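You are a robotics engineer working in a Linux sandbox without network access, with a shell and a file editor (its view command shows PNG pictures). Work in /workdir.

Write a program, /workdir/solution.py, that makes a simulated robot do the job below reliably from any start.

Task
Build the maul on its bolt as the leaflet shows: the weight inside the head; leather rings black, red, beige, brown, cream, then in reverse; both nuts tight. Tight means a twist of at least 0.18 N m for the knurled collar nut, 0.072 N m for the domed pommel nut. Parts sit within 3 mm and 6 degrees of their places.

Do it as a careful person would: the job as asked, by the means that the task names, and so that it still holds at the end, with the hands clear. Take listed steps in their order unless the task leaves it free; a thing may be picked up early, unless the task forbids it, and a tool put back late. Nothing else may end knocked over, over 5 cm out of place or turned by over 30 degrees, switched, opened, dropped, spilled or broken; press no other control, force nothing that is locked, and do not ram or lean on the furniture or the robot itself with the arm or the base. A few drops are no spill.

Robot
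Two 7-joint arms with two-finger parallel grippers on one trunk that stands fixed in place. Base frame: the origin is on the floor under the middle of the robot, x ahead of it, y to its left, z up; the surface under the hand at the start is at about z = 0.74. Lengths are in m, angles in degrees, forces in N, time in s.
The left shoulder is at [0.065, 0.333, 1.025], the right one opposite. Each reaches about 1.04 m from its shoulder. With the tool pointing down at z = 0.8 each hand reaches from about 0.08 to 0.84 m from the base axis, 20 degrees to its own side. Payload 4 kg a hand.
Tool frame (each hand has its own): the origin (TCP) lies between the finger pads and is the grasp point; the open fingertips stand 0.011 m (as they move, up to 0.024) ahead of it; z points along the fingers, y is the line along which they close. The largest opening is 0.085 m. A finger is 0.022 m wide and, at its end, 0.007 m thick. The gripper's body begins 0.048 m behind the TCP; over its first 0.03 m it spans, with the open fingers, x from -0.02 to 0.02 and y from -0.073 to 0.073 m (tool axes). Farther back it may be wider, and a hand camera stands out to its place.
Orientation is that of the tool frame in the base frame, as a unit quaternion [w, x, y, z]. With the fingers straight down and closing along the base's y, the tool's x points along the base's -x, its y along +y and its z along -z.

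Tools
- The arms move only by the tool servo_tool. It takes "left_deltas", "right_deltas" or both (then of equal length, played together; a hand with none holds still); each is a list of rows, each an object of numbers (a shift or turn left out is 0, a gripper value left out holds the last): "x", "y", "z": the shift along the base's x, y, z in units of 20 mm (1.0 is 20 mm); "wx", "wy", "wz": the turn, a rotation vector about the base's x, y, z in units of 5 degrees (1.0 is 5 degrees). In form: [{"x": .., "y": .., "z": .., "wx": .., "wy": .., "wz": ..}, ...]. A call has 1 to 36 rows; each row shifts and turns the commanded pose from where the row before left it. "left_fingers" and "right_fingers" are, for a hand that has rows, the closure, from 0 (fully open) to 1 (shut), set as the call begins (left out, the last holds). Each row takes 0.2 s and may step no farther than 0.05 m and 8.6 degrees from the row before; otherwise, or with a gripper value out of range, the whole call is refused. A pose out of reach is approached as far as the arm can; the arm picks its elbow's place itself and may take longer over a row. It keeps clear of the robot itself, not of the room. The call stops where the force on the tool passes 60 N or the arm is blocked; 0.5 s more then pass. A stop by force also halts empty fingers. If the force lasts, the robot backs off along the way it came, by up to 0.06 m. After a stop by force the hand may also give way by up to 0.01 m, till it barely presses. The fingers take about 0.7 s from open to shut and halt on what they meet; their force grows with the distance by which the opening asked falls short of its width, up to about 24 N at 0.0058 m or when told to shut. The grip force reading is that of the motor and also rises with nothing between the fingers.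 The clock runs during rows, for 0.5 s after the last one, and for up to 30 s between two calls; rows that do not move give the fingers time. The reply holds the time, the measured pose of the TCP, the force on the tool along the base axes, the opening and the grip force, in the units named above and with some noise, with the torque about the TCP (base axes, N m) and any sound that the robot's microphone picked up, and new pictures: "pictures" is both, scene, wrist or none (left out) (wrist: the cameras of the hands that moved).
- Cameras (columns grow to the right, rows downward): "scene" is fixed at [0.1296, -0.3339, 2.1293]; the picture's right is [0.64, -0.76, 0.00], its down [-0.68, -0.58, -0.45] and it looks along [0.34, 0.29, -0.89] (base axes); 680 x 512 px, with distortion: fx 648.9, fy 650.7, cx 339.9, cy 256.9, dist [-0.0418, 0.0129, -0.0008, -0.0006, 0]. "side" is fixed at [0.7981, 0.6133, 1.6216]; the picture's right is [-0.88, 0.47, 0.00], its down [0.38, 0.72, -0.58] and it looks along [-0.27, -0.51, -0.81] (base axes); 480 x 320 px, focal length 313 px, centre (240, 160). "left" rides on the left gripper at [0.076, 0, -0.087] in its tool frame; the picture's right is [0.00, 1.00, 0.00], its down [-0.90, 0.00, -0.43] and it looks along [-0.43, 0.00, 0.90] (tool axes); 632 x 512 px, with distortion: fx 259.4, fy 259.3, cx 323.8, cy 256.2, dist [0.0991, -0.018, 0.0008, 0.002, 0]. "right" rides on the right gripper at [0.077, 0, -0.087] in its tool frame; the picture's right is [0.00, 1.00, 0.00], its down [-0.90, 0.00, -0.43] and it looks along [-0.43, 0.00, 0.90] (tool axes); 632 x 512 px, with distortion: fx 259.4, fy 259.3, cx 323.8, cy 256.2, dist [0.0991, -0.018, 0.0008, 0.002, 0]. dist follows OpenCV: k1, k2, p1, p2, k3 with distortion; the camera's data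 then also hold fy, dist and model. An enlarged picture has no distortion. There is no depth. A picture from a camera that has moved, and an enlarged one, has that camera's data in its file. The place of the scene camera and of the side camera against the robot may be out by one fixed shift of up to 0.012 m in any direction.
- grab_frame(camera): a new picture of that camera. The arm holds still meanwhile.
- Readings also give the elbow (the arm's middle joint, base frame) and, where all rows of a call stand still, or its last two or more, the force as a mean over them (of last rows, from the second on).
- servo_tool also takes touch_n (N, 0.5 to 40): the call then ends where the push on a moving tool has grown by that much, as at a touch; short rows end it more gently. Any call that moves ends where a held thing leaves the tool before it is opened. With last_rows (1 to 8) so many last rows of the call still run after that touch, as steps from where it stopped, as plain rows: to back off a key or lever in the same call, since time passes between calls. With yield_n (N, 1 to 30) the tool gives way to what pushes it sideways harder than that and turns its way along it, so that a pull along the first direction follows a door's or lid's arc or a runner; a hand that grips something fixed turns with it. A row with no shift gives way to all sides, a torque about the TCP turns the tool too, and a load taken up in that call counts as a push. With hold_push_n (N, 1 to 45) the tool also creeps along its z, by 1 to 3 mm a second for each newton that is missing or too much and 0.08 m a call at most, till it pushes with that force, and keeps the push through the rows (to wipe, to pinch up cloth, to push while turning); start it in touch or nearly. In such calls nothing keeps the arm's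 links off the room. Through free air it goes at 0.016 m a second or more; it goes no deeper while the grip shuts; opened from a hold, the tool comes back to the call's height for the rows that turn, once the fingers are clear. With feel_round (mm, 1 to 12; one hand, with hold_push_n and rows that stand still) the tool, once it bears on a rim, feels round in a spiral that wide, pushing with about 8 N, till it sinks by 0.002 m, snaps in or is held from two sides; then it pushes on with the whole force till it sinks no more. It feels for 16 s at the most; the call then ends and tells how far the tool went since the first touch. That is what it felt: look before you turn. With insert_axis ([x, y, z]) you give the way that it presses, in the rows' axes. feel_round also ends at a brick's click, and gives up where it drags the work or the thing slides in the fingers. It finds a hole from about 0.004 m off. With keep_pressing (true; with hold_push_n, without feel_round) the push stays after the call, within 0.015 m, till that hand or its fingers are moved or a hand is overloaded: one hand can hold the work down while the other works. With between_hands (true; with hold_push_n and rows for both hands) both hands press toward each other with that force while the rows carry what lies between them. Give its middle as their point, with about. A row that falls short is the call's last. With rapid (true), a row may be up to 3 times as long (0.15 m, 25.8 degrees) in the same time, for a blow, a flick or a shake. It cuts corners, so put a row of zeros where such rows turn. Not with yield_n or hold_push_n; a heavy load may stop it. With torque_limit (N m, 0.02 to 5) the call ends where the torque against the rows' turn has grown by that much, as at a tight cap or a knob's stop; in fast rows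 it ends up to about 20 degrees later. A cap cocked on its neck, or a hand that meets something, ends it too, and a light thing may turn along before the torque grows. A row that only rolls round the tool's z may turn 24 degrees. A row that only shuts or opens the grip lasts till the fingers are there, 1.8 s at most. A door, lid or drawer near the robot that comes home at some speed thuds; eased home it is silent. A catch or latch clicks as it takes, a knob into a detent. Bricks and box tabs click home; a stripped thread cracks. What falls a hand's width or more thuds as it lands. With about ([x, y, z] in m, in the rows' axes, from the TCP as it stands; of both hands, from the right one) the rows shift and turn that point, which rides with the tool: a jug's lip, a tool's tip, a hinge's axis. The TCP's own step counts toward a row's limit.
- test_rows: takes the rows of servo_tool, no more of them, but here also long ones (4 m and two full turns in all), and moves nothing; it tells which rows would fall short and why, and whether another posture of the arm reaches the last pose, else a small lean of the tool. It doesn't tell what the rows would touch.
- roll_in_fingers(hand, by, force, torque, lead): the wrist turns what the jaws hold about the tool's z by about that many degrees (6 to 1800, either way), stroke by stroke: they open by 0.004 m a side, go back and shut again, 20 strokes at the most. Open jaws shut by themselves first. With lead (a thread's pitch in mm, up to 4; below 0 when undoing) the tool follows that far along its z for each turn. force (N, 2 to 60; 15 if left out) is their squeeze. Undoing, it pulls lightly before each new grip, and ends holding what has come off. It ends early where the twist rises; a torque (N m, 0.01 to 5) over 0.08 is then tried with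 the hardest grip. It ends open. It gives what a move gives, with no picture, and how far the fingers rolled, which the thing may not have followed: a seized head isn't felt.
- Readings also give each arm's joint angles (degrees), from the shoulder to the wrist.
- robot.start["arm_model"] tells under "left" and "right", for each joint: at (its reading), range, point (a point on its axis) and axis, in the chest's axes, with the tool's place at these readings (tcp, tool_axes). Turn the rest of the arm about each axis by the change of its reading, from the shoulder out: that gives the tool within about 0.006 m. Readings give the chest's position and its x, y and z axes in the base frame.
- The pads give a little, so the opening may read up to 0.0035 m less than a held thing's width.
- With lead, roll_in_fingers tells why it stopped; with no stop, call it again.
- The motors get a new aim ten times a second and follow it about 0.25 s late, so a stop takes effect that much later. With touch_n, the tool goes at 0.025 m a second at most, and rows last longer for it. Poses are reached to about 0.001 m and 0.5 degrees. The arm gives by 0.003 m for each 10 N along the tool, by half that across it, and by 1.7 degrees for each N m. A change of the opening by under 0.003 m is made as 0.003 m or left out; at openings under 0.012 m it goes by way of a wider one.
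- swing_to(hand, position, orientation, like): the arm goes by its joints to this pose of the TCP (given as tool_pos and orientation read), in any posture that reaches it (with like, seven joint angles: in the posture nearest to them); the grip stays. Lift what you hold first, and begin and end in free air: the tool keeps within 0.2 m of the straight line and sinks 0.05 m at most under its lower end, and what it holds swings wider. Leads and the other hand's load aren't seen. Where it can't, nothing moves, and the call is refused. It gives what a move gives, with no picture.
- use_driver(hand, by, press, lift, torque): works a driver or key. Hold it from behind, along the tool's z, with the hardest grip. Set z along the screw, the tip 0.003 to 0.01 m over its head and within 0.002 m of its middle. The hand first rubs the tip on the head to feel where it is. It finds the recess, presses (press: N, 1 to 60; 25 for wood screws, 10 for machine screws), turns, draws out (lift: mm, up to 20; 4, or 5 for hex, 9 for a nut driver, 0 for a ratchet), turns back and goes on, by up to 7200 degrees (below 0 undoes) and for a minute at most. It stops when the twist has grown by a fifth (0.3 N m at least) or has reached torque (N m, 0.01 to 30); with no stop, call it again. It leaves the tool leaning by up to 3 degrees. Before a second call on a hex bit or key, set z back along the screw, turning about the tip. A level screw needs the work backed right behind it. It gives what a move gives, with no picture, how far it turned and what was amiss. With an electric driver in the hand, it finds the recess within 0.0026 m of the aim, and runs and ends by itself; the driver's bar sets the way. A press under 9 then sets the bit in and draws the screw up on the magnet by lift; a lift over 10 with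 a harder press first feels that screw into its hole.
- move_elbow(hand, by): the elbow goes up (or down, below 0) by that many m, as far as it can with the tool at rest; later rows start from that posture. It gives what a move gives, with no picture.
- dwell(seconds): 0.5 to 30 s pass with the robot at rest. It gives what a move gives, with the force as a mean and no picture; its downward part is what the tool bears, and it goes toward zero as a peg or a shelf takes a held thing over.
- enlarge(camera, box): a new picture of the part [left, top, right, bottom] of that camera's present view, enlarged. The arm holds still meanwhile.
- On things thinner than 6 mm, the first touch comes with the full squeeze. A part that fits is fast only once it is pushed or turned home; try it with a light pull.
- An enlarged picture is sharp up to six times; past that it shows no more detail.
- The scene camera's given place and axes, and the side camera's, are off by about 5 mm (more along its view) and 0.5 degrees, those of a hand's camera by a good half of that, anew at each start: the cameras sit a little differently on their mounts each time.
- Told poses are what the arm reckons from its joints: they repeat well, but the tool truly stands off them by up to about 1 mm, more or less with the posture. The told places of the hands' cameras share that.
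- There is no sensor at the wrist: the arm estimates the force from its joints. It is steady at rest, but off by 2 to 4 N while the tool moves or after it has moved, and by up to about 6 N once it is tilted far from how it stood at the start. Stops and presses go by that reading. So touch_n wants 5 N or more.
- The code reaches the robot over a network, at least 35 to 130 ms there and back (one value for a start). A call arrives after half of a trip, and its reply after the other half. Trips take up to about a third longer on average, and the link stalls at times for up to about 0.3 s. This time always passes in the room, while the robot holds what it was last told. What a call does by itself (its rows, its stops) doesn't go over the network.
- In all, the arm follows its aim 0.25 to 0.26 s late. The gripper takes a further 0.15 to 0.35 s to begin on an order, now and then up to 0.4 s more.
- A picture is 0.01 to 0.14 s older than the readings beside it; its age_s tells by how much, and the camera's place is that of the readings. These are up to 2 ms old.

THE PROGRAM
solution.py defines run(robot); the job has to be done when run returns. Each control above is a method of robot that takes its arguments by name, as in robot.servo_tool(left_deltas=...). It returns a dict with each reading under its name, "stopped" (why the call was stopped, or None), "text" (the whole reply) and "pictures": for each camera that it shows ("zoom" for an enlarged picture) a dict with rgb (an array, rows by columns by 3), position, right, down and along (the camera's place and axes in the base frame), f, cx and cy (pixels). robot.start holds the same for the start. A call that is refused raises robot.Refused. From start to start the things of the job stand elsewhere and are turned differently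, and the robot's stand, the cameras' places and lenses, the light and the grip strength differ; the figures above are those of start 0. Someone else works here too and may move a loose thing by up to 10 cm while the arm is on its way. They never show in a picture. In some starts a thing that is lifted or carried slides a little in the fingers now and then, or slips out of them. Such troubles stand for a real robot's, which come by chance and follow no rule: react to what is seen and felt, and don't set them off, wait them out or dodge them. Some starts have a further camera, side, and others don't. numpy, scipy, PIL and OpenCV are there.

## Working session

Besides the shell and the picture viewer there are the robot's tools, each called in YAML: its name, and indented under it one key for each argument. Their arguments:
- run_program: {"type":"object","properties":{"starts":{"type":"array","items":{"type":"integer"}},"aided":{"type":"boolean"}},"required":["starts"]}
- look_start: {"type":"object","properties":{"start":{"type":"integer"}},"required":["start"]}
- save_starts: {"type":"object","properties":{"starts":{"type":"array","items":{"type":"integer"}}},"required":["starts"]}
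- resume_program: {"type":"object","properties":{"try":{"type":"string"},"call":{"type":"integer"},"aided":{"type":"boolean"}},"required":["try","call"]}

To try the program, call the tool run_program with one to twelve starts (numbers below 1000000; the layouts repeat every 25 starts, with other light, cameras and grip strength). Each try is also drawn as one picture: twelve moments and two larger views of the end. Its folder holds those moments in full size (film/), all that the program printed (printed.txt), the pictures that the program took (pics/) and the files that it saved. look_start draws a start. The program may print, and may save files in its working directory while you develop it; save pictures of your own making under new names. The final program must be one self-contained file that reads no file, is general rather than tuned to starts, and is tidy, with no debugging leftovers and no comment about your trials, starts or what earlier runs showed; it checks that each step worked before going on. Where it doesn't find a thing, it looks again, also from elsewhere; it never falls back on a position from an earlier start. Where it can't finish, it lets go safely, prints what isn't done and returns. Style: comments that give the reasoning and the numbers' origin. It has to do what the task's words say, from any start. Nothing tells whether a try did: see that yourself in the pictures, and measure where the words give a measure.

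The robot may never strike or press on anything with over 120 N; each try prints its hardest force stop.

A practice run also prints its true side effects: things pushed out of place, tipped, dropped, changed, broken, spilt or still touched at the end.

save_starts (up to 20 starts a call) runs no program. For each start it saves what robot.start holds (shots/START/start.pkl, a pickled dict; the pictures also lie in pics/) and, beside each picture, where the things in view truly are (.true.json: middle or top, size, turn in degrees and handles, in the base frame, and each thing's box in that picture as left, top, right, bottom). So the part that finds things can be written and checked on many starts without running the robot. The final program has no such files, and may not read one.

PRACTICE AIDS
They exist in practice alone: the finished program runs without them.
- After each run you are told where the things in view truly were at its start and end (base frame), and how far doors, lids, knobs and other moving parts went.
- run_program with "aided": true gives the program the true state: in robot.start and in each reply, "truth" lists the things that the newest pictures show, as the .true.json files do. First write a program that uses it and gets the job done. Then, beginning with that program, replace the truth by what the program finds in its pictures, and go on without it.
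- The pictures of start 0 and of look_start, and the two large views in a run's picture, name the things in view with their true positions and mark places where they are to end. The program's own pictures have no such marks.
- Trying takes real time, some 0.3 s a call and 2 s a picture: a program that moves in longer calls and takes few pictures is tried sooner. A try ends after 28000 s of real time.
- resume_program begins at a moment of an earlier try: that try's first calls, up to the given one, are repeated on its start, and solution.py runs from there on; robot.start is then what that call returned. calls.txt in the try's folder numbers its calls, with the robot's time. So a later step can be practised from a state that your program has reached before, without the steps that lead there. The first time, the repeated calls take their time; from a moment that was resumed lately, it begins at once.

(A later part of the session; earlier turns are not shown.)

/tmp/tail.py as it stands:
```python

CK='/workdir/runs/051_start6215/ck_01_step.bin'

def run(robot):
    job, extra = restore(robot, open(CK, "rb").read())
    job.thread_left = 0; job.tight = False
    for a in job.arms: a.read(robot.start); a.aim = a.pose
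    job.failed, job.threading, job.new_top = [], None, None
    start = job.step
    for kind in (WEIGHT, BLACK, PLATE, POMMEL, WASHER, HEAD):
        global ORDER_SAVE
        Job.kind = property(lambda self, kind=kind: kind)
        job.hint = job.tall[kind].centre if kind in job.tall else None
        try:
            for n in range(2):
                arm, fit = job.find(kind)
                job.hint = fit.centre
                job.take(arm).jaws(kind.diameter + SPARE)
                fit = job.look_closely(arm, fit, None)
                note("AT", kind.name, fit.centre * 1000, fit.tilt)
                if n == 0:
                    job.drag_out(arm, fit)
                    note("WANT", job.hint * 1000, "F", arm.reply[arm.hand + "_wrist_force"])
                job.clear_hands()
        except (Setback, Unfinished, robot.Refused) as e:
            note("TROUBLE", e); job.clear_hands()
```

```bash
cd /workdir/dev; wc -l src/*; cat src/70_job*
```

```text
   17 src/00_head.py
  124 src/10_geometry.py
   80 src/20_parts.py
  174 src/30_vision.py
  151 src/35_partfit.py
  145 src/40_bench.py
  223 src/50_arm.py
  188 src/60_grasp.py
  702 src/70_job.py
   49 src/90_debug.py
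 1853 total


# --------------------------------------------------------------------------- the job

TWIST = 0.27            # N m at which a stroke on a nut stops: 1.5 times what the collar needs
SEATED = 4 * MM         # a picture gives a height to 1 or 2 mm; a part that hangs is 5 mm up or more


def seat_heights():
    """The height of each part's middle in the finished maul, in the leaflet's order."""
    top, seats = BOLT_HEAD, []
    for kind in ORDER:
        seats.append(top + kind.height / 2)
        top += 0 if kind is WEIGHT else kind.height     # the head goes round the weight
    return seats


class Job:
    def __init__(self, robot):
        self.robot = robot
        self.left, self.right = self.arms = [Arm(robot, "left"), Arm(robot, "right")]
        self.bench = Bench()
        self.tips = {}          # the bolt's tip as each hand reckons it; they differ by up to 2 mm
        self.tall = {}          # where head and weight stand while they are loose
        self.wide = None        # the newest wide picture
        self.step = 0           # how many parts are on
        self.hint = None        # where the part in hand was last, should it get lost
        self.failed = []        # the part's place and the hand's pose in each vain try to take it
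        self.threading = None   # the arm that has brought the present part over the bolt
        self.bolt_checked = False   # whether the bolt has been found anew since a part last came to it
        self.thread_left = 0.0  # how far the present nut has yet to run down, by the count of its turns
        self.tight = False      # whether it has been tightened
        self.new_top = None     # the way that the end faces which is to be the top of a nut laid on its side

    @property
    def kind(self):
        return ORDER[self.step]

    @property
    def seat(self):
        return seat_heights()[self.step]

    # ---- looking about

    def park(self, arm):
        """Takes an arm to its own side of the table, out of the other's way."""
        y = 0.0 if self.bench.bolt is None else self.bench.bolt[1]
        pose = Pose(np.array([0.40, y + arm.chain.side * 0.34, CRUISE]), leaning(0, 12))
        if np.linalg.norm(arm.aim.position - pose.position) > 0.01 or arm.aim.angle_to(pose) > 2:
            arm.travel(pose)

    def other(self, arm):
        return self.right if arm is self.left else self.left

    def take(self, arm):
        self.park(self.other(arm))
        return arm

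    def arm_for(self, point):
        return self.left if point[1] > self.bench.bolt[1] else self.right

    def look_at(self, arm, point, short=0.09):
        """Brings the camera over a place, a little short of it, and renews the map there."""
        bearing = arm.bearing(point)
        distance = max(apart(point, arm.chain.shoulder) - short, 0.33)      # nearer, the elbow won't fold
        for back, lean in itertools.product((0, 0.06, 0.12, 0.2), (25, 35, 12) if distance > 0.37 else (12,)):
            place = arm.chain.shoulder + (distance - back) * heading(bearing)
            pose = Pose(at_height(place, CRUISE), leaning(bearing, lean))
            if arm.reaches(pose):
                arm.travel(pose)
                break
        if arm.width < FULL_OPEN - 2 * MM:
            arm.let_go(FULL_OPEN)
        self.wide = arm.look()
        self.bench.update(self.wide)

    def calibrate(self, arm):
        """Measures the camera's offset, at a place where the fingertips have bare table behind them."""
        tips = np.array([[0, side * 0.046, fingertip(FULL_OPEN)] for side in (1, -1)])
        results = []
        for shift in ([0, 0, 0], [0.05, 0.04, 0], [-0.04, -0.05, 0], [0.1, 0, 0]):
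            arm.travel(Pose(np.array([0.56, arm.chain.side * 0.28, CRUISE]) + shift, leaning(0, 28)))
            arm.jaws(FULL_OPEN)
            offset, score = camera_offset(arm.zoom(arm.pose.to_base(tips), 0.016), arm.pose)
            note("calib", arm.hand, offset * 1000, score)  #D
            results.append((score, offset))
            results.sort(key=lambda result: -result[0])
            if len(results) > 1 and results[1][0] > 0.4 and np.linalg.norm(results[0][1] - results[1][1]) < 0.7 * MM:
                break
        score, arm.offset = results[0]
        if score < 0.3:
            raise Unfinished(f"the {arm.hand} camera does not show its fingertips")

    def survey(self):
        """Calibrates the cameras, maps the table and finds the bolt."""
        for arm in self.arms:
            self.park(arm)
        for arm in self.arms:
            self.calibrate(arm)
            self.bench.update(arm.look())
            self.park(arm)
            self.bench.update(arm.look())
        for place in (None, (0.65, 0.0), (0.5, 0.0), (0.8, 0.0)):
            if place:
                self.look_at(self.take(self.left), at_height(place, MAT))
            if (jig := self.bench.find_jig()) is not None:
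                break
        else:
            raise Unfinished("the jig with the bolt is nowhere to be seen")
        # The wall stands where the table ends on the right, abreast of the jig.
        row = self.bench.cells(jig)[0] - int(0.1 / CELL)
        beyond = self.bench.fixed[row] & (self.bench.points[row, :, 1] < jig[1] - 0.3)
        self.right.wall = self.bench.points[row, beyond, 1].max(initial=-1.0)
        note("jig", jig, "wall", self.right.wall)  #D
        self.bench.place_jig(jig)
        for arm in (self.right, self.left):
            self.locate_bolt(self.take(arm), jig)
        self.bench.place_jig(self.tips[self.left])

    def locate_bolt(self, arm, near):
        """Finds the bolt's tip from places just over it. Only a bright disc at the tip's
        height seems to be in the same place from all of them."""
        self.look_at(arm, near, short=0.035)
        self.bench.place_jig(near)
        bearing = arm.bearing(near)
        ahead, aside = heading(bearing), heading(bearing + 90)
        guess, found = at_height(near, BOLT_TIP), []
        for back, shift in ((0.04, 0.035), (0.04, -0.035), (0.02, 0), (0.06, 0), (0.02, 0.02), (0.02, -0.02)):
            pose = Pose(guess + 0.04 * UP - back * ahead + shift * aside, leaning(bearing, 35))
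            (arm.go if arm.aim.position[2] < CRUISE - MM else arm.travel)(pose)
            fit = fit_bolt_tip(arm.zoom(guess, 0.03), guess, 0.02)
            note("tip", fit.centre * 1000, fit.score)  #D
            if fit.score > 0.5:
                for other in found:
                    if apart(other, fit.centre) < 1.5 * MM:
                        self.tips[arm] = (other + fit.centre) / 2
                        return
                found.append(fit.centre)
        raise Unfinished("the bolt's tip is not to be seen in the jig")

    # ---- finding a part

    def identify(self, arm, kind, spot):
        """The pose of the part at a spot, if it is of this kind."""
        view = arm.zoom(spot, max(kind.radius, kind.height / 2) + 0.025)
        floors, colour = self.bench.floors(spot, kind), self.bench.colour_at(spot, kind)
        fit = fit_loose_part(view, kind, spot, floors)
        note("identify", kind.name, fit.centre * 1000, fit.tilt, fit.score, true(kind, fit.centre), "colour", colour * 100)  #D
        # On its side a part has little but its outline, nearly half of which a wooden block matches too.
        # So more is asked then, but less of the weight, whose flanks are faint and whose size is its own.
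        # More is also asked where the colour's cost is past 5, as a true part's hardly ever is.
        needed = 0.45 if fit.tilt < LYING else 0.37 if kind is WEIGHT else 0.52
        if fit.score < needed + 0.04 * max(kind.colour_cost(colour) - 5, 0):
            return None
        # The rings all have one hole and nearly one size, so a part must also beat its rivals.
        for rival in dict.fromkeys(ORDER[self.step:-1]):
            if rival is not kind and rival.colour_cost(colour) < 10 and abs(rival.diameter - kind.diameter) < 6 * MM:
                lead = fit.score - fit_loose_part(view, rival, spot, floors, fit.axis).score
                if lead < 0.025 * (kind.colour_cost(colour) - rival.colour_cost(colour)):
                    note("  rather", rival.name, lead, colour)  #D
                    return None
        return fit

    def places_to_look(self, kind, refused):
        """Where the part was last, then what the map suggests, then all over the table."""
        visited = []

        def suggestions(count):
            for _ in range(count):
                if spots := away_from(self.bench.sightings(kind, self.hint), refused + visited):
                    visited.append(spots[0])
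                    yield spots[0]

        if self.hint is not None:
            yield self.hint
        yield from suggestions(4)
        # A look covers some 0.19 m all round; these places, counted from the bolt, cover the table.
        for x, y in ((0.17, 0.17), (-0.05, 0.3), (-0.25, 0.12), (0.17, 0.45),
                     (-0.25, 0.45), (0.0, 0.1), (0.35, 0.4), (0.0, 0.55)):
            for side in (1, -1):
                yield self.bench.bolt + [x, side * y, 0]
                yield from suggestions(1)

    def find(self, kind, doubted=()):
        """Finds a loose part of this kind in fresh pictures. Returns the arm over it and its pose."""
        # A second round sees everything from elsewhere, and takes in the doubted spots too.
        for short, refused in ((0.09, list(doubted)), (0.03, [])):
            for place in self.places_to_look(kind, refused):
                arm = self.take(self.arm_for(place))
                self.look_at(arm, place, short)
                likeliest = away_from(self.bench.sightings(kind, self.hint), refused)[:3]
                in_view = [spot for spot in likeliest
                           if apart(spot, self.wide.eye) < 0.19 and self.bench.fresh[self.bench.cells(spot)]]
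                for spot in in_view[:2]:
                    if (fit := self.identify(arm, kind, spot)) is not None:
                        if kind in (HEAD, WEIGHT):
                            self.tall[kind] = fit
                        return arm, fit
                    refused.append(spot)
        raise Unfinished(f"no {kind.name} is to be found")

    def terrain(self, kind=None, fit=None, with_bolt=True):
        """The obstacles, leaving out the part that is to be taken."""
        things = self.bench.thing & ~self.bench.within(self.bench.bolt, 0.045)
        if fit is not None:
            things &= ~self.bench.hidden_by(self.wide, kind.body(fit.centre, fit.axis))
            things = opened(things, disc(2.9 * MM))     # its blurred rim
        posts = []
        for other, place in self.tall.items():
            if other is not kind:
                body = other.body(place.centre, place.axis)
                posts.append((place.centre, max(apart(p, place.centre) for p in body), body[:, 2].max()))
        if with_bolt:
            posts += [(self.bench.bolt, 0.036, BOLT_HEAD), (self.bench.bolt, 0.010, BOLT_TIP + 5 * MM)]
            posts += [(self.bench.bolt, done.radius + 2 * MM, z + done.height / 2)
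                      for done, z in zip(ORDER[:self.step], seat_heights())]
        return Terrain(self.bench, things, posts)

    # ---- taking a part and setting it down

    def tops(self, fit):
        """The directions that may count as up when the present part is taken."""
        if fit.tilt > UPTURNED:
            return [-fit.axis]
        if fit.tilt < LYING or self.kind.dome:
            return [fit.axis]
        return [end for end in (fit.axis, -fit.axis) if self.new_top is None or end @ self.new_top >= 0]

    def plan_grasp(self, arm, fit, terrain, stay=False):
        """The arm that can take a part, this one for choice, with its pose and hold; None if neither can."""
        def extra_cost(pose):
            again = sum(apart(pose.position, old.position) < 0.03 and pose.angle_to(old) < 20 for _, old in self.failed)
            return 1.5 * again + (2 if stay and pose.angle_to(arm.aim) > 10 else 0)

        holds = holds_for(self.kind, self.seat, LYING <= fit.tilt <= UPTURNED)
        if fit.tilt > UPTURNED:     # from less lean, laying it on its side would take the camera to the table
            holds = [(cost + 3 * (hold.lean != 50), hold) for cost, hold in holds]
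        for hand in (arm, self.other(arm)):
            if plan := choose_pose(hand, holds, fit.centre, self.tops(fit), terrain, extra_cost):
                return hand, *plan
        return None

    def viewpoint(self, arm, fit, slant, like):
        """A free pose, as like another as may be, whose camera looks down on the present part
        from 0.21 m at a slant. The fingers then stay over 70 mm above it."""
        sight = 0.21 * leaning(0, slant)[:, 2]
        holds = [(0, Hold(self.kind, arm.mount.position + sight @ leaning(0, lean), lean))
                 for lean in (50, 38, 25) if lean < slant + 35]
        terrain = self.terrain(self.kind, fit)
        plan = choose_pose(arm, holds, fit.centre, [UP], terrain, lambda pose: pose.angle_to(like) / 15)
        if plan is None:
            raise Setback(f"there is no room for a close look at the {self.kind.name}")
        return plan[0]

    def look_closely(self, arm, fit, hover):
        """The present part's exact pose, from aslant and then from where the hand hovers over it,
        if that is known. The two lines of sight cross at its height, and so tell what it lies on."""
        kind, sightings = self.kind, [fit]
        if hover is None or hover.axes[2, 0] < -0.1:    # a camera on the hand's lower side would be too near
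            hover = self.viewpoint(arm, fit, 6, Pose(fit.centre, leaning(arm.bearing(fit.centre), 38)))
        for pose in (self.viewpoint(arm, fit, 28, hover), hover):
            arm.shift_to(pose)
            view = arm.zoom(kind.body(fit.centre, fit.axis), 0.016)
            seen = refit_loose_part(view, kind, sightings[-1])
            note("closer", seen.centre * 1000, seen.tilt, seen.score, true(kind, seen.centre))  #D
            if seen.score < 0.38:
                raise Setback(f"the {kind.name} is no longer where it was")
            sightings.append(seen)
        # From so near, a wooden block scores 0.47 at most, and any part but the weight 0.58 at least.
        if kind is not WEIGHT and max(sighting.score for sighting in sightings[1:]) < 0.52:
            raise Setback(f"what looked like the {kind.name} is something else")
        foot = crossing(*sightings[1:])[2] - kind.low_point(seen.tilt)
        floor = min([TABLE, MAT] + self.bench.floors(seen.centre, kind), key=lambda z: abs(z - foot))
        note("  foot", foot * 1000, floor * 1000)  #D
        settled = fit_loose_part(view, kind, seen.centre, [floor if foot < floor + 4 * MM else foot], seen.axis)
< truncated lines 288-428 >
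...    For that picture the part is held beside the tip, on the side away from the camera.
        """
        hold, kind, tip = arm.load, arm.load.kind, self.tips[arm]
        away = np.sign((hold.middle - arm.mount.position) @ hold.frame[:, 0]) * heading(azimuth)
        over = tip + (kind.height / 2 + 12 * MM) * UP
        poses = [hold.pose(over + (kind.radius + gap) * away, azimuth) for gap in (9 * MM, 18 * MM)]
        if self.threading:
            self.withdraw(arm)
        else:
            arm.travel(poses[0])
        for pose in poses:
            arm.go(pose, speed=0.06)
            self.hint = at_height(tip, MAT)
            view = arm.zoom(np.vstack([arm.pose.to_base(kind.body(hold.middle, hold.frame[:, 2])), tip]), 0.012)
            seen, score = measure_hold(view, arm.pose, hold, 3)
            end = refit_bolt_tip(view, tip)
            if end.score < 0.45:
                end = refit_bolt_tip(view, fit_bolt_tip(view, tip, 0.012).centre)
            note("line up", (seen.middle - hold.middle) @ hold.frame * 1000, seen.lean, score, "tip", (end.centre - tip) * 1000, end.score)  #D
            if score < 0.25 or not seen.clears_bolt(self.seat):
                raise Setback(f"the {kind.name} has shifted in the fingers")
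            arm.load = seen
            if end.score >= 0.45:
                return end.centre
        return None

    def line_up(self, arm, azimuth):
        """Brings the held part's hole over the bolt's tip, 3 mm above it."""
        if (tip := self.sight_tip(arm, azimuth)) is not None:
            self.tips[arm] = tip
        elif not self.bolt_checked:
            self.set_down(arm)
            self.find_bolt_again(arm)
            raise Setback("the bolt's tip did not show where it had been")
        # A bolt that has just been found with the hand empty is known well enough for the hole's chamfer.
        self.threading, self.bolt_checked = arm, False
        hold, over = arm.load, self.tips[arm] + arm.load.kind.height / 2 * UP
        arm.go(*(hold.pose(over + gap * UP, azimuth) for gap in (12 * MM, 3 * MM)), speed=0.05)

    def find_bolt_again(self, arm):
        self.look_at(arm, self.bench.bolt, short=0.035)
        jig = self.bench.find_jig()
        for hand in (self.right, self.left):
            self.locate_bolt(self.take(hand), self.bench.bolt if jig is None else jig)
        self.bench.place_jig(self.tips[self.left])
        self.bolt_checked = True

    def carry_to_height(self, arm, z, speed, force=9):
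        """Raises or lowers the held part's middle. Returns how far off a touch stopped it, if one did."""
        free = arm.go(arm.aim.moved((z - arm.pose.to_base(arm.load.middle)[2]) * UP), speed=speed, touch_n=force)
        return 0 if free else abs(arm.pose.to_base(arm.load.middle)[2] - z)

    def withdraw(self, arm):
        """Draws the held part off the bolt. The jig stands loose, so a part that sticks is left on."""
        kind = arm.load.kind
        if self.carry_to_height(arm, BOLT_TIP + kind.height / 2 + 12 * MM, 0.025, 12) > 8 * MM:
            arm.let_go(kind.diameter + SPARE)
            raise Setback(f"the {kind.name} sticks on the bolt")
        self.threading = None

    def thread(self, arm):
        """Slides the held part down the bolt as far as it goes without turning."""
        kind, half = arm.load.kind, arm.load.kind.height / 2
        azimuth = self.bolt_azimuth(arm, arm.load)
        for _ in range(4):
            self.line_up(arm, azimuth)
            if kind in THREADS:     # a little past where the thread begins, so that it is felt
                goal = self.seat + THREADS[kind][1] - MM
            else:
                goal = self.seat + max(arm.load.overhang() + MM, 0.7 * MM)
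            # Slowly where the hole meets an edge: the tip, the shoulder and, for the head, the weight.
            edges = [BOLT_TIP, SHOULDER] + [BOLT_HEAD + PLATE.height + WEIGHT.height] * (kind is HEAD)
            legs = [(z + half + dz, speed, 9) for z in edges for dz, speed in ((3 * MM, 0.025), (-5 * MM, 0.008))][1:]
            last = (goal, 0.008, 6) if kind in THREADS else (goal, 0.025, 9)
            for z, speed, force in [leg for leg in legs if leg[0] > goal + 2 * MM] + [last]:
                short = self.carry_to_height(arm, z, speed, force)
                note("  lowered", z * 1000, "short", short * 1000, "F", arm.reply[arm.hand + "_wrist_force"], true(kind, arm.pose.to_base(arm.load.middle)))  #D
                if short > 1.5 * MM:
                    break
            if z + short < goal + (3.5 if kind in THREADS else 2) * MM:
                return
        raise Setback(f"the {kind.name} does not go down the bolt")

    def height_on_bolt(self, arm):
        """How high the present part is on the bolt, or None if it isn't seen on it from three sides."""
        kind, tip = self.kind, self.tips[arm]
        heights = self.seat + np.arange(-2, 30, 2) * MM
        for turn in (0, 35, -35):
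            # From 0.1 m beside the bolt, a height shows as a shift. At 0.845 the fingers pass over any part.
            azimuth = arm.bearing(tip) + turn
            pose = Pose(at_height(tip, max(self.seat + 0.045, 0.845)) - 0.1 * heading(azimuth), leaning(azimuth, 35))
            if turn == 0 and apart(arm.aim.position, tip) < 0.03 and pose.angle_to(arm.aim) < 25:
                arm.go(arm.aim.at_height(pose.position[2]), pose, speed=0.1)
            else:
                arm.travel(pose)
            view = arm.zoom(np.array([at_height(tip, z) for z in heights[[0, -1]]]), kind.radius + 0.012)
            fit = best_fit(view, part_edges(view, kind, ANY_EDGE), [Fit(at_height(tip, z), UP) for z in heights],
                           [0.7 * MM, 0.7 * MM, 1.5 * MM], 1, 0.8 * MM)
            note("on bolt", (fit.centre - at_height(tip, self.seat)) * 1000, fit.score, true(kind, fit.centre))  #D
            if fit.score > 0.33:
                return fit.centre[2]
        return None

    def take_on_bolt(self, arm, height):
        """Grips the present part where it sits on the bolt. Returns the hand's azimuth."""
        kind = self.kind
        hold = hold_on_bolt(kind, self.seat)
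        azimuth = self.bolt_azimuth(arm, hold)
        pose = hold.pose(at_height(self.tips[arm], height), azimuth)
        arm.jaws(kind.diameter + SPARE)
        arm.travel(pose.moved(0.02 * UP))
        arm.go(pose, speed=0.025, touch_n=9)
        arm.grip(hold)
        return azimuth

    # ---- the nuts

    def stroke(self, arm, pivot, degrees, drop=0.0, rate=42, **options):
        """Swings the hand round the bolt; below 0 is clockwise, which screws a nut down."""
        start, shares = arm.aim, np.linspace(0, 1, int(abs(degrees) / (0.19 * rate)) + 2)[1:]
        return arm.go(*(start.turned(pivot, degrees * share).moved(-drop * share * UP) for share in shares),
                      turn_rate=rate, **options)

    def regrip(self, arm, azimuth, run_up=0):
        """Swings the open hand back round the nut and grips it again."""
        centre = at_height(self.tips[arm], self.seat + max(self.thread_left, 0))
        hold, now = hold_on_bolt(self.kind, self.seat), azimuth_of(arm.aim.axes[:, 2])
        arm.go(hold.pose(centre, now))
        self.stroke(arm, centre, wrapped(azimuth - now) + run_up)
        if run_up:
            arm.go(hold.pose(centre, azimuth))
        arm.grip(hold, rows=2)

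    def turn_nut(self, arm, degrees, rate, limit):
        """One stroke on the held nut, following it down its thread, and the fingers open.
        Returns the angle turned, and whether the twist stopped it."""
        pitch, before, centre = THREADS[self.kind][0], arm.pose, arm.pose.to_base(arm.load.middle)
        drop = np.clip(centre[2] - self.seat, 0, pitch * degrees / 360)
        free = self.stroke(arm, centre, -degrees, drop, rate, torque_limit=limit)
        turned = before.angle_to(arm.pose)
        self.thread_left -= pitch * turned / 360
        if not free: note("stroke z", centre[2] * 1000, "left", self.thread_left * 1000, (THREADS[self.kind][1] - self.thread_left) / pitch * 360, turned, free, rate)  #D
        arm.let_go(self.kind.diameter + SPARE)
        return turned, not free

    def screw(self, arm, azimuth):
        """Screws the held nut down until it is tight.

        The bolt stands too far out of the collar for the wrist's roll, and an upright hand
        doesn't reach the top of a far bolt. So the whole hand swings round it, stroke by stroke.
        """
        kind, pitch = self.kind, THREADS[self.kind][0]
        low, high = self.azimuths_at_bolt(arm, hold_on_bolt(kind, self.seat))[[0, -1]]
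        # A quick stroke has only a guard against jamming: the joints' friction reads as up to 0.5 N m.
        while self.thread_left > MM and self.turn_nut(arm, azimuth - low, 42, 0.8)[0] > 8:
            azimuth = high
            self.regrip(arm, azimuth)
        # That friction can also stop a slow stroke on a loose nut, though seldom at once; and on a
        # tight nut a stroke may run on, with the pads slipping. So no single stop is trusted. They are
        # tallied, and the further the count of turns is past the seat, the fewer of them it takes.
        felt, places = 0, itertools.cycle((17, 34, 51))
        while felt < np.interp(self.thread_left / pitch, (-2, -1 / 6, 0), (0, 6, 18)):
            if arm.load is None:
                # The twist reads true only once the joints move the stroke's way: hence a run-up.
                azimuth = max(high - next(places), low + 11)
                self.regrip(arm, azimuth, run_up=6)
            turned, stopped = self.turn_nut(arm, min(azimuth - low, 30), 10, TWIST)
            felt = felt + (2 if turned < 8 else 1) if stopped else max(felt - 1, 0)
        if kind is COLLAR:
            # Its 0.18 N m is too near the reading's error to trust the stops alone, so a last stroke goes
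            # on with the pads slipping. They drag at 0.2 N m, and at twice that as they ride over a ridge
            # of the knurl; the stroke is long enough for the bolt's 6 degrees of play and for a ridge.
            azimuth = min(high, low + 45)
            self.regrip(arm, azimuth)
            self.turn_nut(arm, azimuth - low, 20, 0.8)
        self.tight = True

    # ---- step by step

    def clear_hands(self):
        """After a setback: nothing in the fingers, and both hands up."""
        for arm in self.arms:
            if arm.load and arm is self.threading:
                kind, height = arm.load.kind, arm.pose.to_base(arm.load.middle)[2]
                if kind in THREADS and height < self.seat + THREADS[kind][1] + 2 * MM:
                    arm.let_go(kind.diameter + SPARE)       # it is on its thread
                else:
                    self.withdraw(arm)
            if arm.load:
                self.set_down(arm)
            if arm.aim.position[2] < CRUISE - MM:
                arm.let_go(max(arm.width, (self.kind.diameter if self.step < len(ORDER) else 0) + SPARE))
                arm.rise()

    def put_on(self):
        """Brings the present part from the table onto the bolt; a nut is given its first stroke."""
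        self.threading = None
        if (arm := self.pick()) is None:
            return
        if self.kind in THREADS:
            self.thread_left, self.tight = THREADS[self.kind][1], False
            self.thread(arm)
            self.turn_nut(arm, 34, 42, 0.8)
        else:
            self.thread(arm)
            arm.let_go(self.kind.diameter + SPARE)

    def advance(self):
        """Looks where the present part is and takes it a stage further. Returns whether it is in its place."""
        kind, arm = self.kind, self.threading
        height = None if arm is None else self.height_on_bolt(self.take(arm))
        if height is None:
            self.put_on()
        elif kind in THREADS and height < self.seat + self.thread_left - 1.5 * SEATED:
            # It has fallen past its thread, so it is the wrong way up; its two ends look alike.
            self.take_on_bolt(arm, height)
            self.withdraw(arm)
            self.new_top = -self.set_down(arm, on_side=True)
        elif kind in THREADS and not (self.tight and height < self.seat + SEATED):
            self.thread_left, self.tight = max(self.thread_left, height - self.seat - SEATED), False
            azimuth = self.take_on_bolt(arm, height)
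            checkpoint(self, "screw", arm.hand, azimuth)  #D
            self.screw(arm, azimuth)
        elif height > self.seat + SEATED:
            self.take_on_bolt(arm, height)
            self.carry_to_height(arm, self.seat, 0.008, 12)
            arm.let_go(kind.diameter + SPARE)
        else:
            return True
        return False

    def mount(self):
        """Puts the next part on."""
        self.hint = self.tall[self.kind].centre if self.kind in self.tall else None
        self.failed, self.threading, self.new_top = [], None, None
        troubled = False
        for _ in range(20):
            try:
                if troubled:
                    self.clear_hands()
                    troubled = False
                if self.advance():
                    return
            except Setback as setback:
                print(f"Trying again: {setback}.")
                troubled = True
        raise Unfinished(f"the {self.kind.name} would not go on")

    def stand_back(self):
        """Leaves nothing in the fingers and takes both hands clear, as far as that can be done."""
        for _ in range(3):
            try:
                self.clear_hands()
                for arm in self.arms:
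                    self.park(arm)
                return
            except (Setback, self.robot.Refused) as trouble:
                print(f"While standing back: {trouble}.")
        for arm in self.arms:
            if arm.load:        # no place was found for it, so it goes onto whatever is under the hand
                kind, arm.load = arm.load.kind, None
                arm.go(arm.aim.at_height(TABLE), speed=0.025, touch_n=7)
                arm.jaws(kind.diameter + SPARE)
                arm.go(arm.aim.at_least(CRUISE))

    def build(self):
        self.survey()
        for kind in (HEAD, WEIGHT):     # the map has no heights, and these two stand in the hand's way
            self.find(kind)
        self.assemble()  #D
  #D
    def assemble(self):  #D
        while self.step < len(ORDER):
            note("=====", self.step, ORDER[self.step].name, self.left.reply["t"], self.right.reply["t"])  #D
            checkpoint(self, "step")  #D
            self.mount()
            self.step += 1


def run(robot):
    job = Job(robot)
    try:
        job.build()
        print("The maul is built and both nuts are tight.")
    except (Unfinished, Setback, robot.Refused) as trouble:
        print(f"Stopped: {trouble}. Not done: {', '.join(kind.name for kind in ORDER[job.step:])}.")
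    job.stand_back()
```

```bash
cd /workdir/dev; cat src/00_head* src/50_arm*; cat build.sh res.sh
```

```text
"""Builds the leather maul on its bolt.

The bolt stands head down in a jig, and the seventeen parts lie loose around it. For each
part, in the leaflet's order, the program

1. finds it on a map of the table drawn from the hand cameras, and fits a model of its rims
   to enlarged pictures, which gives its pose however it lies;
2. takes it with the hand leaning, so that the bolt can later pass in front of the palm,
   and measures how it sits in the fingers;
3. measures hole and bolt tip in one picture and slides the part down, feeling for edges;
4. screws it tight if it is a nut, and looks from the side whether it is on its seat.

Whatever goes wrong on the way, such as a slip or a part that someone has moved, raises a
Setback, and the part is sought afresh. Lengths are in m, angles in degrees and places in
the base frame, unless said otherwise.
"""



# --------------------------------------------------------------------------- the arms

class Chain:
    """The kinematics of one arm, to choose postures and to foresee where a move ends."""

    def __init__(self, start, hand):
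        model = start["arm_model"][hand]
        chest = Pose(np.array(start["chest position"]), np.array(start["chest axes"]).T)
        self.reference = np.array(model["at"])
        self.low, self.high = np.array(model["range"]).T
        self.points = chest.to_base(np.array(model["point"]))
        self.axes = unit(np.array(model["axis"]) @ chest.axes.T)
        self.tool = Pose(chest.to_base(np.array(model["tcp"])), chest.axes @ np.array(model["tool_axes"]).T)
        self.shoulder = self.points[1]
        self.side = 1 if hand == "left" else -1

    def forward(self, joints):
        """The tool's pose, and each joint's place and axis."""
        turn, shift, points, axes = np.eye(3), np.zeros(3), [], []
        for point, axis, angle in zip(self.points, self.axes, np.radians(joints - self.reference)):
            points.append(turn @ point + shift)
            axes.append(turn @ axis)
            own = rotation(axis * angle)
            shift, turn = shift + turn @ (point - own @ point), turn @ own
        return Pose(turn @ self.tool.position + shift, turn @ self.tool.axes), np.array(points), np.array(axes)

    def step(self, joints, goal, wish=np.zeros(7)):
        """The least joint motion toward a pose, plus as much of a wish as leaves the tool alone."""
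        pose, points, axes = self.forward(joints)
        # A radian counts as 0.3 m, the length of the hand.
        miss = np.append(goal.position - pose.position, 0.3 * cv2.Rodrigues(goal.axes @ pose.axes.T)[0])
        jacobian = np.vstack([np.cross(axes, pose.position - points).T, 0.3 * axes.T])
        inverse = jacobian.T @ np.linalg.inv(jacobian @ jacobian.T + 1e-4 * np.eye(6))
        change = np.degrees(inverse @ miss) + wish - inverse @ jacobian @ wish
        return joints + change * min(1, 20 / (abs(change).max() + 1e-9)), np.linalg.norm(miss)

    def allows(self, joints):
        return np.all((joints > self.low + 4) & (joints < self.high - 4)) and joints[3] > 14

    def posture(self, pose):
        """Joint angles for a pose with the elbow up and the limbs least twisted, or None."""
        wrist = pose.position - 0.31 * pose.axes[:, 2] - self.shoulder
        for roll in (0, 90, -90):
            joints = np.array([-self.side * azimuth_of(wrist), 25, 0, 85, 0, 50, roll])
            for count in range(50):
                wish = -joints * [0, 0, 0.4, 0, 0.06, 0, 0] if count < 25 else np.zeros(7)
                joints, miss = self.step(joints, pose, wish)
                joints = np.clip(joints, self.low + 5, self.high - 5)
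                if count >= 25 and miss < 0.2 * MM and self.allows(joints):
                    return joints
        return None

    def follow(self, joints, poses):
        """The postures that servo_tool passes along some poses, or None if it would fall short."""
        passed = []
        for goal in poses:
            begin = self.forward(joints)[0]
            count = int(np.linalg.norm(goal.position - begin.position) / 0.02 + begin.angle_to(goal) / 4) + 1
            for share in np.arange(1, count + 1) / count:
                for _ in range(3):
                    joints, miss = self.step(joints, begin.toward(goal, share))
                if miss > MM or not self.allows(joints):
                    return None
                passed.append(joints)
        return passed


class Arm:
    """One arm with its gripper and camera."""

    def __init__(self, robot, hand):
        self.robot, self.hand = robot, hand
        self.chain = Chain(robot.start, hand)
        self.read(robot.start)
        self.aim = self.pose            # rows count from the commanded pose, so it is tracked
        self.load = None                # the Hold, while a part is in the fingers
        self.wall = -np.inf             # y of the wall on the right, once it has been seen
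        self.offset = np.zeros(3)
        self.lens = robot.grab_frame(camera=hand)["pictures"][hand]
        camera = View(self.lens)
        self.mount = Pose(self.pose.to_tool(camera.eye), self.pose.axes.T @ camera.axes.T)

    def read(self, reply):
        w, x, y, z = reply[self.hand + "_orientation"]
        self.pose = Pose(np.array(reply[self.hand + "_tool_pos"]), Rotation.from_quat([x, y, z, w]).as_matrix())
        self.width = reply[self.hand + "_gripper_width"]
        self.joints = np.array(reply[self.hand + "_joint angles"])
        self.reply = reply  #D

    def finish(self, reply):
        """Takes in the reply to a move. Returns whether the move ran to its end."""
        self.read(reply)
        if reply["stopped"]:
            self.aim = self.pose
            note(self.hand, "STOP", reply["stopped"][:110], self.pose.position, reply[self.hand + "_wrist_force"])  #D
        for l in reply["text"].split("\n"):  #D
            if not l.startswith(("left", "right", "chest", "t:", "stopped")): note("TEXT", l[:150])  #D
        if self.load and abs(self.width - self.load.kind.diameter) > 4 * MM:
            name, self.load = self.load.kind.name, None
            raise Setback(f"the {name} slipped out of the fingers")
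        return not reply["stopped"]

    def row_to(self, pose):
        """The row from the commanded pose to another. The robot takes rows to the nearest
        0.1 mm, so they are rounded here, where the next row can make up for it."""
        shift = np.round(pose.position - self.aim.position, 4)
        turn = np.round(np.degrees(rotation_vector(pose.axes @ self.aim.axes.T)), 1)
        self.aim = Pose(self.aim.position + shift, rotation(np.radians(turn)) @ self.aim.axes)
        return dict(zip(("x", "y", "z", "wx", "wy", "wz"), np.append(shift / 0.02, turn / 5).tolist()))

    def go(self, *poses, speed=0.15, turn_rate=35, **options):
        """Moves in straight lines through some poses; a row lasts 0.2 s."""
        path = []
        for begin, end in zip((self.aim,) + poses, poses):
            seconds = max(np.linalg.norm(end.position - begin.position) / speed, begin.angle_to(end) / turn_rate)
            count = int(seconds / 0.2 - 1e-3) + 1
            path += [begin.toward(end, row / count) for row in range(1, count + 1)]
        for first in range(0, len(path), 36):
            rows = [self.row_to(pose) for pose in path[first:first + 36]]
            if not self.finish(self.robot.servo_tool(**{self.hand + "_deltas": rows}, **options)):
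                return False
        if np.linalg.norm(self.aim.position - self.pose.position) > 1.6 * MM: note("   miss", (self.pose.position - self.aim.position) * 1000, len(path), speed)  #D
        return True

    def jaws(self, width, rows=1):
        """Opens or shuts the fingers. The squeeze takes about three rows to build up."""
        closure = float(np.clip(1 - width / FULL_OPEN, 0, 1))
        self.finish(self.robot.servo_tool(**{self.hand + "_deltas": [{"x": 0}] * rows,
                                             self.hand + "_fingers": closure}))

    def grip(self, hold, rows=3):
        self.jaws(0, rows)
        if abs(self.width - hold.kind.diameter) > 2.5 * MM:
            raise Setback(f"the fingers shut to {self.width / MM:.1f} mm on the {hold.kind.name}")
        self.load = hold

    def let_go(self, width):
        self.load = None
        self.jaws(width)

    def has_room(self, joints):
        """Whether elbow and wrist, 0.05 m thick, keep off the wall and off the mast in the robot's middle."""
        x, y, _ = self.chain.forward(joints)[1][3:].T
        return np.all(y > self.wall + 0.09) and np.all(np.hypot(x, y) > 0.16)

    def reaches(self, pose, *onward):
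        """Whether the arm can swing to above a pose, come down to it and go on from there."""
        joints = self.chain.posture(pose.at_least(CRUISE))
        passed = None if joints is None else self.chain.follow(joints, [pose, *onward])
        return passed is not None and all(self.has_room(joints) for joints in [joints] + passed[::2])

    def rise(self):
        low = self.aim.position[2] < CRUISE - MM
        if low and not self.go(self.aim.at_height(CRUISE), speed=0.15 if self.load else 0.22):
            raise Setback(f"the {self.hand} arm was stopped on its way up")

    def swing(self, pose, joints, halvings=3):
        """Goes by the joints to a pose and posture. Returns whether it got there."""
        x, y, z, w = Rotation.from_matrix(pose.axes).as_quat().tolist()
        try:
            reply = self.robot.swing_to(hand=self.hand, position=pose.position.tolist(),
                                        orientation=[w, x, y, z], like=joints.tolist())
        except self.robot.Refused:
            note("swing refused", halvings, self.joints, joints)  #D
            # With a load, the robot finds no way for some wide swings that it will make by halves.
            halfway = (self.joints + joints) / 2
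            stage = self.chain.forward(halfway)[0].at_least(CRUISE)
            return halvings > 0 and self.swing(stage, halfway, halvings - 1) and self.swing(pose, joints, halvings - 1)
        self.aim = pose
        return self.finish(reply)

    def travel(self, pose):
        """Goes straight up, across at cruising height into a fresh posture, and straight down."""
        self.rise()
        joints = self.chain.posture(pose.at_least(CRUISE))
        arrived = joints is not None and self.swing(pose.at_least(CRUISE), joints)
        if arrived and pose.position[2] < CRUISE:
            arrived = self.go(pose)
        if not arrived or np.linalg.norm(self.pose.position - pose.position) > 6 * MM:
            self.aim = self.pose
            raise Setback(f"the {self.hand} arm did not get to where it was sent")

    def shift_to(self, pose, speed=0.15):
        """Goes straight to a pose that is near, and over the top to any other."""
        if np.linalg.norm(pose.position - self.aim.position) < 0.1 and pose.angle_to(self.aim) < 16:
            self.go(pose, speed=speed)
        else:
            self.travel(pose)

    def bearing(self, point):
        """The azimuth from the shoulder to a point: the way the hand likes to lean there."""
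        return azimuth_of(point - self.chain.shoulder)

    def view_of(self, picture):
        # A picture tells the pose of its moment, and more finely than the readings do.
        told = View(picture)
        axes = told.axes.T @ self.mount.axes.T
        self.pose = Pose(told.eye - axes @ self.mount.position, axes)
        told.eye = told.eye + self.offset @ told.axes
        return told

    def look(self):
        reply = self.robot.grab_frame(camera=self.hand)
        keep_truth(reply)  #D
        return self.view_of(reply["pictures"][self.hand])

    def zoom(self, points, margin):
        """An enlarged picture of some points and of a margin (m) round them."""
        points = np.atleast_2d(points)
        local = (self.pose.to_tool(points) - self.mount.position) @ self.mount.axes - self.offset
        pixels = self.lens["f"] * local[:, :2] / local[:, 2:] + (self.lens["cx"], self.lens["cy"])
        rim = self.lens["f"] * margin / local[:, 2:]
        low, high = (pixels - rim).min(axis=0), (pixels + rim).max(axis=0)
        # The box has the picture's shape. Past six times, enlarging shows nothing new.
        size = np.array(self.lens["rgb"].shape[1::-1])
        half = size * np.clip(((high - low) / size).max(), 1 / 6, 1) / 2
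        middle = np.clip((low + high) / 2, half, size - half)
        box = np.round(np.append(middle - half, middle + half)).astype(int).tolist()
        reply = self.robot.enlarge(camera=self.hand, box=box)
        keep_truth(reply)  #D
        return self.view_of(reply["pictures"]["zoom"])
#!/bin/bash
# build.sh [final] : solution.py from src/
cd /workdir/dev
if [ "$1" = final ]; then cat src/[0-8]*.py | grep -v '#D$' > ../solution.py; else cat src/[0-9]*.py $1 > ../solution.py; fi
python3 -m py_compile ../solution.py && wc -l ../solution.py
#!/bin/bash
# res.sh RUN STEP [tail] : build for resuming at a step; prints the call number
cd /workdir/dev
n=$(printf %02d $2)
(echo; echo "CK='/workdir/runs/$1/ck_${n}_step.bin'"; cat ${3:-x2.py}) > /tmp/tail.py
./build.sh /tmp/tail.py
t=$(grep "^checkpoint $2 step" ../runs/$1/log.txt | awk '{print $NF}')
awk -v t=$t '$2<=t+0.05{c=$0} END{print "call", c}' ../runs/$1/calls.txt
```

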